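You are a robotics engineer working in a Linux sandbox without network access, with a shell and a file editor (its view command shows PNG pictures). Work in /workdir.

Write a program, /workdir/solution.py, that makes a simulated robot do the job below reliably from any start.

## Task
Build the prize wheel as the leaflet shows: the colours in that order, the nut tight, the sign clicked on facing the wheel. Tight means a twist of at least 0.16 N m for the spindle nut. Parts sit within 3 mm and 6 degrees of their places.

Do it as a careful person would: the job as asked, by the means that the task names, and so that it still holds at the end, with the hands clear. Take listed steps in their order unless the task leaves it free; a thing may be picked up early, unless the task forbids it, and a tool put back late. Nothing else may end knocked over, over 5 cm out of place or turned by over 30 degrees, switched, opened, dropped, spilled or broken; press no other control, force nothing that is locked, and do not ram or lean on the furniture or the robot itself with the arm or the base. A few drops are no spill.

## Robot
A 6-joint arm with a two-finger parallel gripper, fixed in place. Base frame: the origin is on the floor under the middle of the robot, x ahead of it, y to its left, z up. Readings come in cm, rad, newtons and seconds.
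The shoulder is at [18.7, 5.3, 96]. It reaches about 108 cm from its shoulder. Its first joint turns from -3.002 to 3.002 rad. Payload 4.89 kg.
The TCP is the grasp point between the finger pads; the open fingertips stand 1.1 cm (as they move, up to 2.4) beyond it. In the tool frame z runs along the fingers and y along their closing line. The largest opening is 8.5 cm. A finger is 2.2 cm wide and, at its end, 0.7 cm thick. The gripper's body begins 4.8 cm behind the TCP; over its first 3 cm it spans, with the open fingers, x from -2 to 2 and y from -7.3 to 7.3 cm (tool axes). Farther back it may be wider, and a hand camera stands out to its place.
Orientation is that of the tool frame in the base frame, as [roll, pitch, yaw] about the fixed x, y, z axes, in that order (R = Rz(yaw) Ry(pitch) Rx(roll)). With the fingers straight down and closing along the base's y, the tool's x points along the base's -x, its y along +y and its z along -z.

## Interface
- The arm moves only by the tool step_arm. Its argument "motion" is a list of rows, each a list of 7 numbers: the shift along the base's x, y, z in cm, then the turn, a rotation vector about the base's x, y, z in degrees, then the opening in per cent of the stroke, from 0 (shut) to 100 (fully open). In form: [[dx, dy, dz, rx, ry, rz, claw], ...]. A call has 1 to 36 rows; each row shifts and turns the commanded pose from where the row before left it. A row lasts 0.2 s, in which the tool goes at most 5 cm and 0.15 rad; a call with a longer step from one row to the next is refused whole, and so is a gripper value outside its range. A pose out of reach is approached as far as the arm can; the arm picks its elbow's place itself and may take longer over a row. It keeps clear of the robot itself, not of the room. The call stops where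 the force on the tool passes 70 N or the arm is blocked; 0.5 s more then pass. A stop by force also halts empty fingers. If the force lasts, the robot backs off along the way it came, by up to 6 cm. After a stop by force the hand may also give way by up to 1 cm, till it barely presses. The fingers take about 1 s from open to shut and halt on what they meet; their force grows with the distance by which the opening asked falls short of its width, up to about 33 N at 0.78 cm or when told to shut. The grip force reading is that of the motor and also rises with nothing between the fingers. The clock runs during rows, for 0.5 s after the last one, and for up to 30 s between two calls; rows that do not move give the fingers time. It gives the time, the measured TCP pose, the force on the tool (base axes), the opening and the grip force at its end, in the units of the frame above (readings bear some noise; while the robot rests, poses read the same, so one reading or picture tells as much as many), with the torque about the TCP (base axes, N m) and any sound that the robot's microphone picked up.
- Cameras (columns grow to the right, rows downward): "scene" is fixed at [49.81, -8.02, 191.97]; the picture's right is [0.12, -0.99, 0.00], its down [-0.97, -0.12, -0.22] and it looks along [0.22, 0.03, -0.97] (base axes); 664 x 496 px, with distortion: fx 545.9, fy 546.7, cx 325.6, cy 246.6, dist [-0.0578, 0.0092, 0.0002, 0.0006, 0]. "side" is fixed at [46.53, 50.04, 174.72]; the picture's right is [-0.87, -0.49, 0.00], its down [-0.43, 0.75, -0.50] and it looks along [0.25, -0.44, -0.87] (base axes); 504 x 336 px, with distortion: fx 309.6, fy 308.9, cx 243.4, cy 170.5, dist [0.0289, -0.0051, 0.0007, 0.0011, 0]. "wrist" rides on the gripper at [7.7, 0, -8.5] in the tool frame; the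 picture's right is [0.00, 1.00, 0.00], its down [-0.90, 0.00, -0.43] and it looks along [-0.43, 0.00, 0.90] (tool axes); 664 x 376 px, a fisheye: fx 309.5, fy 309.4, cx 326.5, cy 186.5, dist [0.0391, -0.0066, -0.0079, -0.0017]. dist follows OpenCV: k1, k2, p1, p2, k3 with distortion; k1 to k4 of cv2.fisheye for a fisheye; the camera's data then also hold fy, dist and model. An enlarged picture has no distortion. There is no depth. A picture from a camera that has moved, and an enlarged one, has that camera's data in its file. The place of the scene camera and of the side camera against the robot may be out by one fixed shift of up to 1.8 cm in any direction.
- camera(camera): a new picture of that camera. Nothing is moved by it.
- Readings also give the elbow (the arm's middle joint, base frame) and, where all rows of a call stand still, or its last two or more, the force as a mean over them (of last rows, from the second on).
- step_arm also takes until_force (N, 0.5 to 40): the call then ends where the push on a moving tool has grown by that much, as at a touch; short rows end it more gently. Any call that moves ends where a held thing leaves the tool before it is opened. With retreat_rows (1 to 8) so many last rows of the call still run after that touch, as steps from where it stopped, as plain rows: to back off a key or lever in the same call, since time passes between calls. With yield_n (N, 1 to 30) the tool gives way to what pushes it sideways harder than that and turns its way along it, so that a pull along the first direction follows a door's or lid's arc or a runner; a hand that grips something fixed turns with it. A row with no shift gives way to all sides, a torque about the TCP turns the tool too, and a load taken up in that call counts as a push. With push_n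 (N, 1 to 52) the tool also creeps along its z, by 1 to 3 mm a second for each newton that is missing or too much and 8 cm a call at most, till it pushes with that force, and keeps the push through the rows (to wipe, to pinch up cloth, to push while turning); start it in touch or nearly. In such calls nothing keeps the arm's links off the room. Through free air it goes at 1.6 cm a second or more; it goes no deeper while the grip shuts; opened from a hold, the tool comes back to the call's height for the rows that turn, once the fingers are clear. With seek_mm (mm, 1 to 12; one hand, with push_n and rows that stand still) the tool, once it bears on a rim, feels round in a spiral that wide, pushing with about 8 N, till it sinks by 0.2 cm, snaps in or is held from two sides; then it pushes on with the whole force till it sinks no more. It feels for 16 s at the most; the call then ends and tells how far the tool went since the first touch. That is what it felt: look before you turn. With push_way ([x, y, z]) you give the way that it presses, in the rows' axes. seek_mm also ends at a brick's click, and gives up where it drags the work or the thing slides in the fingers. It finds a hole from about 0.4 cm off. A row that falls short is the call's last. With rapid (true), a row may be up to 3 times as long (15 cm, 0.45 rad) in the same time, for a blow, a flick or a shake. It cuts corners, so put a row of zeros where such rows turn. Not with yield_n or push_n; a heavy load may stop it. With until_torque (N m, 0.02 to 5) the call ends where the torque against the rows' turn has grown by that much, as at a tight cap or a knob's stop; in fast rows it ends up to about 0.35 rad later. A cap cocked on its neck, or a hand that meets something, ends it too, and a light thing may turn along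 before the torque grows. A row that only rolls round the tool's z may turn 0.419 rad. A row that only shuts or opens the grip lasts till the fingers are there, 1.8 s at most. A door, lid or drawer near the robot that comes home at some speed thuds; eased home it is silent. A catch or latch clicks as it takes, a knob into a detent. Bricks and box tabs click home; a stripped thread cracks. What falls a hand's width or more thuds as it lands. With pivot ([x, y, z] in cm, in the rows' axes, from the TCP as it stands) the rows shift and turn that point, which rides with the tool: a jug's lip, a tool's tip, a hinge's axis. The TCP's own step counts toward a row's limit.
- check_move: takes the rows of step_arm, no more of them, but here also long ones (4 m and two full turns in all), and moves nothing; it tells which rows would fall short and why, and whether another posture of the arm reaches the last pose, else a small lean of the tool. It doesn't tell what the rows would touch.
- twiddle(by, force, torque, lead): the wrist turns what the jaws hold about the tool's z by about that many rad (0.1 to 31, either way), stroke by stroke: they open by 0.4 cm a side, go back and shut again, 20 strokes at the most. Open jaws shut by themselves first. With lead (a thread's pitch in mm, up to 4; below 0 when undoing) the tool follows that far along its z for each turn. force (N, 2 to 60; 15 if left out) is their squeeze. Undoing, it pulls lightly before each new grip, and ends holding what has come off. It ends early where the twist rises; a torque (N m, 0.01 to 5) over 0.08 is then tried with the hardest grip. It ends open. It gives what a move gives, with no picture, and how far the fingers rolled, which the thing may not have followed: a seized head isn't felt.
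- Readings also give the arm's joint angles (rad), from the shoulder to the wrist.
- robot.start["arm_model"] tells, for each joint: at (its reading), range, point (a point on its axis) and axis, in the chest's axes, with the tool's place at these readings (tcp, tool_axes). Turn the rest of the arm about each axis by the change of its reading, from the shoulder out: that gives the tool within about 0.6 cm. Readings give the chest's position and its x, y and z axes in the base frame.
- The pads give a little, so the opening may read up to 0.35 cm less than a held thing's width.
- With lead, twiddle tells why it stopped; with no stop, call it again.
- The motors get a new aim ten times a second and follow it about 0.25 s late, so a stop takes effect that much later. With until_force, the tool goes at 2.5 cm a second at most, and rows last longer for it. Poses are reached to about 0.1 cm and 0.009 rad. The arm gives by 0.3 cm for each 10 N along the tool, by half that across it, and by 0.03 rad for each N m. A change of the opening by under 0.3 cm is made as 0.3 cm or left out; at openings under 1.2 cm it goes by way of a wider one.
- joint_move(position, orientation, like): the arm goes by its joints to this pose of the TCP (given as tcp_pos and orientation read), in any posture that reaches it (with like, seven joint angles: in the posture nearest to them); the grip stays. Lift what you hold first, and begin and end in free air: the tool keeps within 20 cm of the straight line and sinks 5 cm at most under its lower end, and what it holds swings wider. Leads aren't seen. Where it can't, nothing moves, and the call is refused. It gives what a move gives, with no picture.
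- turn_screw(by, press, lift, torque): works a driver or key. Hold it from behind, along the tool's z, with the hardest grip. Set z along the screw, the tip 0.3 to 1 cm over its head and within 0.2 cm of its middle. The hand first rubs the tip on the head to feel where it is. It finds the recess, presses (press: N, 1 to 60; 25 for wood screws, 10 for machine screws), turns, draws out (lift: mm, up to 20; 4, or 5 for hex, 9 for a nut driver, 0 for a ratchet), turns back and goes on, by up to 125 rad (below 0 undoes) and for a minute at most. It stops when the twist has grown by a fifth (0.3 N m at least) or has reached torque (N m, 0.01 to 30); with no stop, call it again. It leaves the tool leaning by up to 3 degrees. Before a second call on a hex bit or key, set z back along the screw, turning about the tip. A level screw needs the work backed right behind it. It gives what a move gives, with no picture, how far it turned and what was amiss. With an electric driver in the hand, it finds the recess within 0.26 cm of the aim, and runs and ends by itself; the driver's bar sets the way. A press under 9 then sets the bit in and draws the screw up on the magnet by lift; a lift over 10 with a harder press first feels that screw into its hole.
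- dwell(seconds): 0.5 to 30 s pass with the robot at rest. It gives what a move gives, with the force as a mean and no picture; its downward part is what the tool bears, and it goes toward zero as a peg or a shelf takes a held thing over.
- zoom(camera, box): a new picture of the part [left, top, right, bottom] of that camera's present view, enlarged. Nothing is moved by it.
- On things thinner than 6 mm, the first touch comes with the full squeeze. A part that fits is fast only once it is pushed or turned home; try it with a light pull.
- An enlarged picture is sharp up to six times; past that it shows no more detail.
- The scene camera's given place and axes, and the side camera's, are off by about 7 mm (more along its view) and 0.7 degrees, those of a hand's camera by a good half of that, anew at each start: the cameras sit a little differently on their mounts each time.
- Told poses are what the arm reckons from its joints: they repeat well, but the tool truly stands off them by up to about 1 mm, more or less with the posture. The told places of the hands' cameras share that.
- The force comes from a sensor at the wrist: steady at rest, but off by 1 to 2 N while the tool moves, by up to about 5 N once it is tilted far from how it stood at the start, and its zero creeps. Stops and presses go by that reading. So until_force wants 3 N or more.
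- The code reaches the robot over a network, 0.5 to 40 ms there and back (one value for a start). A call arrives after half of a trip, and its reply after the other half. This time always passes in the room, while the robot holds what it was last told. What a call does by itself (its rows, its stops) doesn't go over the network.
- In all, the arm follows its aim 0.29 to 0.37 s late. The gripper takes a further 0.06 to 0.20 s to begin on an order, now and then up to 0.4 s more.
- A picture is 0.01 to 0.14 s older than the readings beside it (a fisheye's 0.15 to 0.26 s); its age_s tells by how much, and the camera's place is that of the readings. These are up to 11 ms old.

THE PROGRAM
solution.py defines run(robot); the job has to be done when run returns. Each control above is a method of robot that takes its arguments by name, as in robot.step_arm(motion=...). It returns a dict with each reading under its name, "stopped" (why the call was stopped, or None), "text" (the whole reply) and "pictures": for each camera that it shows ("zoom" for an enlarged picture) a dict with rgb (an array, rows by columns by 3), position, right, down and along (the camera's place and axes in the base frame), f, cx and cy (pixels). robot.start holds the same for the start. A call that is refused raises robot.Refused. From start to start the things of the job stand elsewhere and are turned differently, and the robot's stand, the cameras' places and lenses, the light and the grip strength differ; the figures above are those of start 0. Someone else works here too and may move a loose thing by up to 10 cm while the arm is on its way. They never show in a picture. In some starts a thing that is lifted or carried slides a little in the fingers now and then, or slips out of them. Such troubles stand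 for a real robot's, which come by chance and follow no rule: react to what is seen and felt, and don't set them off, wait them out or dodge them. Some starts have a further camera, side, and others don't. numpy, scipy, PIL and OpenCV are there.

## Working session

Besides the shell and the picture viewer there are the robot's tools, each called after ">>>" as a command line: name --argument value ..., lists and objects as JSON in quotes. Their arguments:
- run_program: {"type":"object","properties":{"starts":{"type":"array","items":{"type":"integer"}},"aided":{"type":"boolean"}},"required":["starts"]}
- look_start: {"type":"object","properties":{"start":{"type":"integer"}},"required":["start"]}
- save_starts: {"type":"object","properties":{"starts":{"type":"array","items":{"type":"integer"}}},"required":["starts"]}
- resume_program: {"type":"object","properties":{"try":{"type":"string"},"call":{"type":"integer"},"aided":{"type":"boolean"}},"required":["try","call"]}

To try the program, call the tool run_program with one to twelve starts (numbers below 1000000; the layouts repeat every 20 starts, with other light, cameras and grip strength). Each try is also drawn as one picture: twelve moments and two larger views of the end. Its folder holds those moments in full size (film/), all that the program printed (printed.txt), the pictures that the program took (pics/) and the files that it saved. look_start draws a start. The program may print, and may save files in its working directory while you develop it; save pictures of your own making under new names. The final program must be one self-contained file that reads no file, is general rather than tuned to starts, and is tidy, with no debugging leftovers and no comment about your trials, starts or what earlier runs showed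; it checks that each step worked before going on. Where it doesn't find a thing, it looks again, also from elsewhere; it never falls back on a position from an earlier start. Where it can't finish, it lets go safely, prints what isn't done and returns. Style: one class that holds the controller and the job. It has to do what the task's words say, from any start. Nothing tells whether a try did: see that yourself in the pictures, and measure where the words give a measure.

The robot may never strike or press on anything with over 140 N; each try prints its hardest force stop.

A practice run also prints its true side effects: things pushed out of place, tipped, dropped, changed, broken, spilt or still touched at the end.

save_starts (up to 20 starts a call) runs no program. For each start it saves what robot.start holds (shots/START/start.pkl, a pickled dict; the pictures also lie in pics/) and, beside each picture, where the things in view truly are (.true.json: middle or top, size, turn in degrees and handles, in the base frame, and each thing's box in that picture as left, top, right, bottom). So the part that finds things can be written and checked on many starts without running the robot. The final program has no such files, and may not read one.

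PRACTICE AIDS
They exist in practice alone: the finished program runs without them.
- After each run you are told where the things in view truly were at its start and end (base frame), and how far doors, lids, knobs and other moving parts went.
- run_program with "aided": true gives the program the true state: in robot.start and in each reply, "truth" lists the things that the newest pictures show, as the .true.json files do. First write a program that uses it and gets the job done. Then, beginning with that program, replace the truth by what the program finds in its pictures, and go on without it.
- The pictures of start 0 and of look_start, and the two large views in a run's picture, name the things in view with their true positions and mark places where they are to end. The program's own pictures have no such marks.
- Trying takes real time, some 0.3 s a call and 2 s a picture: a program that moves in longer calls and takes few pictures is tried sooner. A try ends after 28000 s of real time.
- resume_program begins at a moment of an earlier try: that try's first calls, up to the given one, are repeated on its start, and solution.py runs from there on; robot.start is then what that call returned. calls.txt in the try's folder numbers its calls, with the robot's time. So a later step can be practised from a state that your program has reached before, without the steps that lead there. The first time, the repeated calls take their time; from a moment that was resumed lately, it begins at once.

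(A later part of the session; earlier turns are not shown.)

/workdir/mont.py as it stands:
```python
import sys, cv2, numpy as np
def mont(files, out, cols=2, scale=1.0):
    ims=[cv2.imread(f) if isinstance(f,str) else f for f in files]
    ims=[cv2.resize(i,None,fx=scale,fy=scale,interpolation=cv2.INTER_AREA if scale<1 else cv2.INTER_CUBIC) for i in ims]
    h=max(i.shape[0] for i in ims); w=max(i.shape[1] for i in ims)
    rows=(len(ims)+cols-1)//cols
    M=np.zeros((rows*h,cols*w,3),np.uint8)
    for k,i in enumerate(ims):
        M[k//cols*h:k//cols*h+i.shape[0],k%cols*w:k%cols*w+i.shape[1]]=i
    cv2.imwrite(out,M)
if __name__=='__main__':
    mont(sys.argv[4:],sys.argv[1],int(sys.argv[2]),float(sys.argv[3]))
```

>>> run_program --starts '[1,4,9,12,13,16,17,18]' --aided true

```text
start 1: the program ran to its end; ended at 149 s after 86 calls; force stops 0; side effects: none; picture: runs/008_start1/film.png
truly, at the start (base frame, cm): prize wheel foot middle [66.4, 0.4, 78.9], turned -91.0 degrees; bearing collar middle [61.7, 51.1, 75.8], turned 115.0 degrees; spinning wheel middle [63.4, 27.3, 77.4], turned -86.0 degrees; red prize wedge middle [60.2, -31.2, 77.3], turned -90.0 degrees; white prize wedge middle [68.0, -13.9, 76.4], turned 95.0 degrees; blue prize wedge middle [47.8, -24.6, 77.3], turned 36.0 degrees; yellow prize wedge middle [84.1, -38.0, 76.4], turned 142.0 degrees; green prize wedge middle [50.9, -48.1, 76.4], turned 155.0 degrees; pink prize wedge middle [70.2, -31.2, 77.3], turned -90.0 degrees; black prize wedge middle [47.0, -9.3, 76.4], turned -99.0 degrees; orange prize wedge middle [45.0, 6.3, 76.4], turned 10.0 degrees; hub cover middle [45.2, 39.5, 76.6], turned 166.0 degrees; pointer post middle [52.7, 18.2, 80.2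], turned -86.0 degrees; pointer arrow middle [61.4, -39.4, 76.5], turned 89.0 degrees; spindle nut middle [65.0, 44.7, 75.7], turned 106.0 degrees; prize wheel sign middle [75.9, 41.5, 76.2], turned 2.0 degrees
truly, at the end (base frame, cm): prize wheel foot middle [66.4, 0.4, 78.9], turned -91.0 degrees; bearing collar middle [61.7, 51.1, 75.8], turned 115.0 degrees; spinning wheel middle [63.4, 27.3, 77.4], turned -86.0 degrees; red prize wedge middle [60.2, -31.2, 77.3], turned -90.0 degrees; white prize wedge middle [68.0, -13.9, 76.4], turned 95.0 degrees; blue prize wedge middle [47.8, -24.6, 77.3], turned 36.0 degrees; yellow prize wedge middle [84.1, -38.0, 76.4], turned 142.0 degrees; green prize wedge middle [50.9, -48.1, 76.4], turned 155.0 degrees; pink prize wedge middle [70.2, -31.2, 77.3], turned -90.0 degrees; black prize wedge middle [47.0, -9.3, 76.4], turned -99.0 degrees; orange prize wedge middle [45.0, 6.3, 76.4], turned 10.0 degrees; hub cover middle [45.2, 39.5, 76.6], turned 166.0 degrees; pointer post middle [52.7, 18.2, 80.2], turned -86.0 degrees; pointer arrow middle [61.4, -39.4, 76.5], turned 89.0 degrees; spindle nut middle [65.0, 44.7, 75.7], turned 106.0 degrees; prize wheel sign middle [75.9, 41.5, 76.2], turned 2.0 degrees
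[np.float64(42.495611743025606), np.float64(39.19767906563261), np.float64(10.005192)] 13.404381999999998 24.198974000000003 [6.0e+00 1.0e-02 9.6e+01] [ 0.43597615 -0.13679171  1.93525613  1.79821392  1.57133344  0.43638356] [0.436, -0.136, 0.0, 1.936, 1.799, 1.571, 0.435]

start 4: the program ran to its end; ended at 148 s after 85 calls; force stops 0; side effects: none; picture: runs/008_start4/film.png
truly, at the start (base frame, cm): prize wheel foot middle [62.9, 1.9, 78.9], turned 1.0 degrees; bearing collar middle [46.4, 9.8, 75.8], turned -87.0 degrees; spinning wheel middle [58.3, 29.7, 77.4], turned -90.0 degrees; red prize wedge middle [54.7, -33.7, 77.3], turned -82.0 degrees; white prize wedge middle [67.8, -17.4, 77.1], turned 179.0 degrees; blue prize wedge middle [40.7, -11.6, 76.4], turned 49.0 degrees; yellow prize wedge middle [65.1, -38.8, 77.3], turned -87.0 degrees; green prize wedge middle [44.0, -51.5, 76.4], turned -84.0 degrees; pink prize wedge middle [64.7, -30.9, 77.3], turned -87.0 degrees; black prize wedge middle [54.2, -23.5, 77.3], turned -87.0 degrees; orange prize wedge middle [42.5, -25.8, 77.3], turned -2.0 degrees; hub cover middle [42.7, 42.1, 76.9], turned -55.0 degrees; pointer post middle [47.0, 21.4, 80.2], turned -90.0 degrees; pointer arrow middle [44.4, -38.4, 76.5], turned -120.0 degrees; spindle nut middle [50.1, -5.6, 75.7], turned 10.0 degrees; prize wheel sign middle [66.0, 43.8, 76.3], turned -179.0 degrees
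truly, at the end (base frame, cm): prize wheel foot middle [62.9, 1.9, 78.9], turned 1.0 degrees; bearing collar middle [46.4, 9.8, 75.8], turned -87.0 degrees; spinning wheel middle [58.3, 29.7, 77.4], turned -90.0 degrees; red prize wedge middle [54.7, -33.7, 77.3], turned -82.0 degrees; white prize wedge middle [67.8, -17.4, 77.1], turned 179.0 degrees; blue prize wedge middle [40.7, -11.6, 76.4], turned 49.0 degrees; yellow prize wedge middle [65.1, -38.8, 77.3], turned -87.0 degrees; green prize wedge middle [44.0, -51.5, 76.4], turned -84.0 degrees; pink prize wedge middle [64.7, -30.9, 77.3], turned -87.0 degrees; black prize wedge middle [54.2, -23.5, 77.3], turned -87.0 degrees; orange prize wedge middle [42.5, -25.8, 77.3], turned -2.0 degrees; hub cover middle [42.7, 42.1, 76.9], turned -55.0 degrees; pointer post middle [47.0, 21.4, 80.2], turned -90.0 degrees; pointer arrow middle [44.4, -38.4, 76.5], turned -120.0 degrees; spindle nut middle [50.1, -5.6, 75.7], turned 10.0 degrees; prize wheel sign middle [66.0, 43.8, 76.3], turned -179.0 degrees
[np.float64(42.50006344642799), np.float64(39.19975430987144), np.float64(9.997061)] 13.395567000000002 24.198233 [5.990e+00 1.000e-02 9.599e+01] [ 0.27118496 -0.15389735  2.02621072  1.87247189  1.57022527  0.27077766] [0.272, -0.154, 0.0, 2.026, 1.873, 1.571, 0.272]

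start 9: the program ran to its end; ended at 157 s after 87 calls; force stops 0; side effects: none; picture: runs/008_start9/film.png
truly, at the start (base frame, cm): prize wheel foot middle [69.6, 3.4, 78.9], turned 99.0 degrees; bearing collar middle [49.3, 10.3, 75.8], turned 0.0 degrees; spinning wheel middle [68.5, 34.0, 77.4], turned -89.0 degrees; red prize wedge middle [64.3, -26.2, 77.3], turned -87.0 degrees; white prize wedge middle [73.8, -17.7, 77.3], turned -87.0 degrees; blue prize wedge middle [54.3, -26.7, 77.3], turned -87.0 degrees; yellow prize wedge middle [74.7, -33.5, 77.3], turned -87.0 degrees; green prize wedge middle [64.9, -36.8, 77.3], turned 80.0 degrees; pink prize wedge middle [98.6, -26.3, 76.4], turned 174.0 degrees; black prize wedge middle [49.7, 0.5, 76.4], turned -111.0 degrees; orange prize wedge middle [53.7, -42.6, 76.4], turned -133.0 degrees; hub cover middle [48.8, 36.9, 76.5], turned 125.0 degrees; pointer post middle [57.3, 25.5, 80.2], turned -89.0 degrees; pointer arrow middle [48.8, -34.0, 76.3], turned 78.0 degrees; spindle nut middle [48.9, 29.7, 75.7], turned -97.0 degrees; prize wheel sign middle [83.7, 45.5, 76.2], turned 52.0 degrees
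truly, at the end (base frame, cm): prize wheel foot middle [69.6, 3.4, 78.9], turned 99.0 degrees; bearing collar middle [49.3, 10.3, 75.8], turned 0.0 degrees; spinning wheel middle [68.5, 34.0, 77.4], turned -89.0 degrees; red prize wedge middle [64.3, -26.2, 77.3], turned -87.0 degrees; white prize wedge middle [73.8, -17.7, 77.3], turned -87.0 degrees; blue prize wedge middle [54.3, -26.7, 77.3], turned -87.0 degrees; yellow prize wedge middle [74.7, -33.5, 77.3], turned -87.0 degrees; green prize wedge middle [64.9, -36.8, 77.3], turned 80.0 degrees; pink prize wedge middle [98.6, -26.3, 76.4], turned 174.0 degrees; black prize wedge middle [49.7, 0.5, 76.4], turned -111.0 degrees; orange prize wedge middle [53.7, -42.6, 76.4], turned -133.0 degrees; hub cover middle [48.8, 36.9, 76.5], turned 125.0 degrees; pointer post middle [57.3, 25.5, 80.2], turned -89.0 degrees; pointer arrow middle [48.8, -34.0, 76.3], turned 78.0 degrees; spindle nut middle [48.9, 29.7, 75.7], turned -97.0 degrees; prize wheel sign middle [83.7, 45.5, 76.2], turned 52.0 degrees
[np.float64(42.497902280503176), np.float64(39.20405851507454), np.float64(10.002559999999997)] 13.411453999999999 24.19919 [ 6.01e+00 -1.00e-02  9.60e+01] [-0.1124181   0.10493698  1.55715546  1.66401366  1.56998383 -0.11201056] [-0.112, 0.106, 0.0, 1.555, 1.662, 1.571, -0.112]

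start 12: the program ran to its end; ended at 142 s after 85 calls; force stops 0; side effects: none; picture: runs/008_start12/film.png
truly, at the start (base frame, cm): prize wheel foot middle [59.4, -7.1, 78.9], turned -83.0 degrees; bearing collar middle [41.0, 2.9, 75.8], turned -5.0 degrees; spinning wheel middle [57.6, 18.1, 77.4], turned -90.0 degrees; red prize wedge middle [54.0, -40.9, 77.3], turned -91.0 degrees; white prize wedge middle [69.1, -32.3, 77.3], turned 171.0 degrees; blue prize wedge middle [39.2, -38.6, 77.3], turned -53.0 degrees; yellow prize wedge middle [63.9, -49.0, 77.3], turned -91.0 degrees; green prize wedge middle [43.7, -60.0, 76.4], turned 81.0 degrees; pink prize wedge middle [64.0, -41.1, 77.3], turned -91.0 degrees; black prize wedge middle [54.8, -31.4, 77.3], turned -20.0 degrees; orange prize wedge middle [40.1, -22.4, 76.4], turned 92.0 degrees; hub cover middle [55.6, 40.4, 76.0], turned -130.0 degrees; pointer post middle [46.3, 9.7, 80.2], turned -90.0 degrees; pointer arrow middle [51.0, -20.1, 75.6], turned 84.0 degrees; spindle nut middle [42.0, 12.7, 76.6], turned 47.0 degrees; prize wheel sign middle [68.0, 27.9, 78.9], turned -90.0 degrees
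truly, at the end (base frame, cm): prize wheel foot middle [59.4, -7.1, 78.9], turned -83.0 degrees; bearing collar middle [41.0, 2.9, 75.8], turned -5.0 degrees; spinning wheel middle [57.6, 18.1, 77.4], turned -90.0 degrees; red prize wedge middle [54.0, -40.9, 77.3], turned -91.0 degrees; white prize wedge middle [69.1, -32.3, 77.3], turned 171.0 degrees; blue prize wedge middle [39.2, -38.6, 77.3], turned -53.0 degrees; yellow prize wedge middle [63.9, -49.0, 77.3], turned -91.0 degrees; green prize wedge middle [43.7, -60.0, 76.4], turned 81.0 degrees; pink prize wedge middle [64.0, -41.1, 77.3], turned -91.0 degrees; black prize wedge middle [54.8, -31.4, 77.3], turned -20.0 degrees; orange prize wedge middle [40.1, -22.4, 76.4], turned 92.0 degrees; hub cover middle [55.6, 40.4, 76.0], turned -130.0 degrees; pointer post middle [46.3, 9.7, 80.2], turned -90.0 degrees; pointer arrow middle [51.0, -20.1, 75.6], turned 84.0 degrees; spindle nut middle [42.0, 12.7, 76.6], turned 47.0 degrees; prize wheel sign middle [68.0, 27.9, 78.9], turned -90.0 degrees
[np.float64(42.50283730788321), np.float64(39.19551000228373), np.float64(10.003134000000001)] 13.395999999999997 24.196572000000003 [ 6.    0.   95.98] [-0.34210039 -0.00969738  1.74905589  1.73949539  1.57117999 -0.34269307] [-0.342, -0.009, 0.0, 1.749, 1.738, 1.571, -0.342]

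start 13: the program ran to its end; ended at 151 s after 86 calls; force stops 0; side effects: none; picture: runs/008_start13/film.png
truly, at the start (base frame, cm): prize wheel foot middle [72.7, 7.2, 78.9], turned -107.0 degrees; bearing collar middle [56.6, 51.4, 75.8], turned 158.0 degrees; spinning wheel middle [73.3, 34.7, 77.4], turned -90.0 degrees; red prize wedge middle [70.2, -26.2, 77.3], turned -90.0 degrees; white prize wedge middle [80.2, -18.3, 77.3], turned -90.0 degrees; blue prize wedge middle [71.5, -35.0, 77.3], turned -79.0 degrees; yellow prize wedge middle [81.7, -9.7, 76.4], turned -88.0 degrees; green prize wedge middle [63.8, -47.3, 76.4], turned -27.0 degrees; pink prize wedge middle [83.5, -29.1, 77.3], turned 103.0 degrees; black prize wedge middle [70.2, -18.3, 77.3], turned -90.0 degrees; orange prize wedge middle [57.0, -11.5, 76.8], turned 125.0 degrees; hub cover middle [55.1, 15.2, 76.0], turned 4.0 degrees; pointer post middle [62.0, 26.4, 80.2], turned -90.0 degrees; pointer arrow middle [55.4, -31.3, 76.5], turned -57.0 degrees; spindle nut middle [53.9, 34.3, 76.3], turned -96.0 degrees; prize wheel sign middle [90.0, 43.2, 76.0], turned -3.0 degrees
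truly, at the end (base frame, cm): prize wheel foot middle [72.7, 7.2, 78.9], turned -107.0 degrees; bearing collar middle [56.6, 51.4, 75.8], turned 158.0 degrees; spinning wheel middle [73.3, 34.7, 77.4], turned -90.0 degrees; red prize wedge middle [70.2, -26.2, 77.3], turned -90.0 degrees; white prize wedge middle [80.2, -18.3, 77.3], turned -90.0 degrees; blue prize wedge middle [71.5, -35.0, 77.3], turned -79.0 degrees; yellow prize wedge middle [81.7, -9.7, 76.4], turned -88.0 degrees; green prize wedge middle [63.8, -47.3, 76.4], turned -27.0 degrees; pink prize wedge middle [83.5, -29.1, 77.3], turned 103.0 degrees; black prize wedge middle [70.2, -18.3, 77.3], turned -90.0 degrees; orange prize wedge middle [57.0, -11.5, 76.8], turned 125.0 degrees; hub cover middle [55.1, 15.2, 76.0], turned 4.0 degrees; pointer post middle [62.0, 26.4, 80.2], turned -90.0 degrees; pointer arrow middle [55.4, -31.3, 76.5], turned -57.0 degrees; spindle nut middle [53.9, 34.3, 76.3], turned -96.0 degrees; prize wheel sign middle [90.0, 43.2, 76.0], turned -3.0 degrees
[np.float64(42.49945456860751), np.float64(39.19808342633974), np.float64(9.999973000000004)] 13.400198999999999 24.206019 [ 6.  0. 96.] [-0.31845438  0.1086254   1.62389486  1.73239249  1.57040954 -0.31904705] [-0.318, 0.108, 0.0, 1.625, 1.733, 1.571, -0.319]

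start 16: the program ran to its end; ended at 148 s after 86 calls; force stops 0; side effects: none; picture: runs/008_start16/film.png
truly, at the start (base frame, cm): prize wheel foot middle [77.0, -2.4, 78.9], turned -60.0 degrees; bearing collar middle [58.5, 25.7, 75.8], turned 160.0 degrees; spinning wheel middle [78.3, 29.7, 77.4], turned -90.0 degrees; red prize wedge middle [75.2, -31.2, 77.3], turned -90.0 degrees; white prize wedge middle [85.2, -23.3, 77.3], turned -90.0 degrees; blue prize wedge middle [65.2, -31.2, 77.3], turned -90.0 degrees; yellow prize wedge middle [100.3, -34.3, 76.4], turned 175.0 degrees; green prize wedge middle [76.8, -42.9, 77.3], turned 17.0 degrees; pink prize wedge middle [86.5, -39.2, 77.3], turned -2.0 degrees; black prize wedge middle [75.2, -23.3, 77.3], turned -90.0 degrees; orange prize wedge middle [63.6, -21.8, 77.3], turned -72.0 degrees; hub cover middle [70.2, 45.2, 76.5], turned 68.0 degrees; pointer post middle [67.0, 21.4, 80.2], turned -90.0 degrees; pointer arrow middle [62.2, -46.1, 75.9], turned -44.0 degrees; spindle nut middle [57.9, 33.3, 75.7], turned -9.0 degrees; prize wheel sign middle [96.4, 37.2, 76.0], turned -68.0 degrees
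truly, at the end (base frame, cm): prize wheel foot middle [77.0, -2.4, 78.9], turned -60.0 degrees; bearing collar middle [58.5, 25.7, 75.8], turned 160.0 degrees; spinning wheel middle [78.3, 29.7, 77.4], turned -90.0 degrees; red prize wedge middle [75.2, -31.2, 77.3], turned -90.0 degrees; white prize wedge middle [85.2, -23.3, 77.3], turned -90.0 degrees; blue prize wedge middle [65.2, -31.2, 77.3], turned -90.0 degrees; yellow prize wedge middle [100.3, -34.3, 76.4], turned 175.0 degrees; green prize wedge middle [76.8, -42.9, 77.3], turned 17.0 degrees; pink prize wedge middle [86.5, -39.2, 77.3], turned -2.0 degrees; black prize wedge middle [75.2, -23.3, 77.3], turned -90.0 degrees; orange prize wedge middle [63.6, -21.8, 77.3], turned -72.0 degrees; hub cover middle [70.2, 45.2, 76.5], turned 68.0 degrees; pointer post middle [67.0, 21.4, 80.2], turned -90.0 degrees; pointer arrow middle [62.2, -46.1, 75.9], turned -44.0 degrees; spindle nut middle [57.9, 33.3, 75.7], turned -9.0 degrees; prize wheel sign middle [96.4, 37.2, 76.0], turned -68.0 degrees
[np.float64(42.49788523848297), np.float64(39.20191167243338), np.float64(10.002046000000004)] 13.401264999999999 24.200399000000004 [ 6.0e+00 -1.0e-02  9.6e+01] [ 0.19609402 -0.03600777  1.7790942   1.74316596  1.57039682  0.19650139] [0.195, -0.037, 0.0, 1.778, 1.744, 1.571, 0.195]

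start 17: the program ran to its end; ended at 145 s after 86 calls; force stops 0; side effects: none; picture: runs/008_start17/film.png
truly, at the start (base frame, cm): prize wheel foot middle [62.1, -10.5, 78.9], turned -62.0 degrees; bearing collar middle [60.3, 33.7, 75.8], turned -58.0 degrees; spinning wheel middle [63.3, 14.7, 77.4], turned -90.0 degrees; red prize wedge middle [61.7, -46.3, 77.3], turned -90.0 degrees; white prize wedge middle [73.1, -29.7, 76.4], turned -10.0 degrees; blue prize wedge middle [47.3, -58.0, 77.5], turned 176.0 degrees; yellow prize wedge middle [78.2, -55.7, 77.1], turned -8.0 degrees; green prize wedge middle [64.8, -57.9, 77.3], turned -116.0 degrees; pink prize wedge middle [72.4, -43.0, 77.3], turned -173.0 degrees; black prize wedge middle [55.4, -28.7, 76.4], turned -1.0 degrees; orange prize wedge middle [51.2, -43.0, 77.3], turned 29.0 degrees; hub cover middle [53.8, 31.6, 76.0], turned -97.0 degrees; pointer post middle [52.0, 6.4, 80.2], turned -90.0 degrees; pointer arrow middle [42.5, -18.7, 75.6], turned -71.0 degrees; spindle nut middle [42.4, 12.7, 75.7], turned -134.0 degrees; prize wheel sign middle [79.8, 26.4, 76.0], turned 163.0 degrees
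truly, at the end (base frame, cm): prize wheel foot middle [62.1, -10.5, 78.9], turned -62.0 degrees; bearing collar middle [60.3, 33.7, 75.8], turned -58.0 degrees; spinning wheel middle [63.3, 14.7, 77.4], turned -90.0 degrees; red prize wedge middle [61.7, -46.3, 77.3], turned -90.0 degrees; white prize wedge middle [73.1, -29.7, 76.4], turned -10.0 degrees; blue prize wedge middle [47.3, -58.0, 77.5], turned 176.0 degrees; yellow prize wedge middle [78.2, -55.7, 77.1], turned -8.0 degrees; green prize wedge middle [64.8, -57.9, 77.3], turned -116.0 degrees; pink prize wedge middle [72.4, -43.0, 77.3], turned -173.0 degrees; black prize wedge middle [55.4, -28.7, 76.4], turned -1.0 degrees; orange prize wedge middle [51.2, -43.0, 77.3], turned 29.0 degrees; hub cover middle [53.8, 31.6, 76.0], turned -97.0 degrees; pointer post middle [52.0, 6.4, 80.2], turned -90.0 degrees; pointer arrow middle [42.5, -18.7, 75.6], turned -71.0 degrees; spindle nut middle [42.4, 12.7, 75.7], turned -134.0 degrees; prize wheel sign middle [79.8, 26.4, 76.0], turned 163.0 degrees
[np.float64(42.497250756236454), np.float64(39.192879415868575), np.float64(10.004104)] 13.400998 24.205209 [ 6.01  0.   96.  ] [0.35735189 0.21215067 1.45040692 1.66276467 1.57024103 0.3569446 ] [0.358, 0.213, 0.0, 1.45, 1.662, 1.571, 0.356]

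start 18: the program ran to its end; ended at 150 s after 86 calls; force stops 0; side effects: none; picture: runs/008_start18/film.png
truly, at the start (base frame, cm): prize wheel foot middle [64.4, -6.0, 78.9], turned -90.0 degrees; bearing collar middle [49.5, 6.0, 75.8], turned 93.0 degrees; spinning wheel middle [63.3, 24.7, 77.4], turned -90.0 degrees; red prize wedge middle [58.3, -32.5, 77.3], turned 153.0 degrees; white prize wedge middle [75.1, -26.0, 77.5], turned -92.0 degrees; blue prize wedge middle [48.1, -21.6, 76.9], turned -167.0 degrees; yellow prize wedge middle [85.5, -31.2, 76.4], turned 56.0 degrees; green prize wedge middle [60.2, -44.1, 77.3], turned -90.0 degrees; pink prize wedge middle [70.2, -36.2, 77.3], turned -90.0 degrees; black prize wedge middle [47.3, -46.1, 77.3], turned -141.0 degrees; orange prize wedge middle [46.1, -10.3, 76.4], turned -121.0 degrees; hub cover middle [65.3, 8.3, 76.0], turned -70.0 degrees; pointer post middle [52.0, 16.4, 80.2], turned -90.0 degrees; pointer arrow middle [58.9, -51.3, 75.6], turned -103.0 degrees; spindle nut middle [44.2, -0.9, 75.7], turned 71.0 degrees; prize wheel sign middle [83.4, 36.5, 76.0], turned 33.0 degrees
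truly, at the end (base frame, cm): prize wheel foot middle [64.4, -6.0, 78.9], turned -90.0 degrees; bearing collar middle [49.5, 6.0, 75.8], turned 93.0 degrees; spinning wheel middle [63.3, 24.7, 77.4], turned -90.0 degrees; red prize wedge middle [58.3, -32.5, 77.3], turned 153.0 degrees; white prize wedge middle [75.1, -26.0, 77.5], turned -92.0 degrees; blue prize wedge middle [48.1, -21.6, 76.9], turned -167.0 degrees; yellow prize wedge middle [85.5, -31.2, 76.4], turned 56.0 degrees; green prize wedge middle [60.2, -44.1, 77.3], turned -90.0 degrees; pink prize wedge middle [70.2, -36.2, 77.3], turned -90.0 degrees; black prize wedge middle [47.3, -46.1, 77.3], turned -141.0 degrees; orange prize wedge middle [46.1, -10.3, 76.4], turned -121.0 degrees; hub cover middle [65.3, 8.3, 76.0], turned -70.0 degrees; pointer post middle [52.0, 16.4, 80.2], turned -90.0 degrees; pointer arrow middle [58.9, -51.3, 75.6], turned -103.0 degrees; spindle nut middle [44.2, -0.9, 75.7], turned 71.0 degrees; prize wheel sign middle [83.4, 36.5, 76.0], turned 33.0 degrees
[np.float64(42.500528733825476), np.float64(39.20310613550881), np.float64(10.004143000000001)] 13.396787 24.204439999999995 [ 5.98  0.   95.98] [-0.33318204 -0.00195109  1.78279439  1.7806498   1.57023615 -0.33258944] [-0.333, -0.002, 0.0, 1.784, 1.782, 1.571, -0.333]
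```

```bash
cd /workdir
ls runs; python3 - <<'E'
import pickle,cv2,glob
from mont import mont
ims=[]
for f in sorted(glob.glob('runs/*/data.pkl'))[:2]:
    d=pickle.load(open(f,'rb')); ims.append(cv2.imdecode(d['scene']['image'],1)[:,:,::-1].copy())
mont(ims,'v/a.png',2,0.45)
E
```

```text
002_start0
003_start0
004_start2
005_start13
006_start0
007_start0
008_start1
008_start12
008_start13
008_start16
008_start17
008_start18
008_start4
008_start9
```

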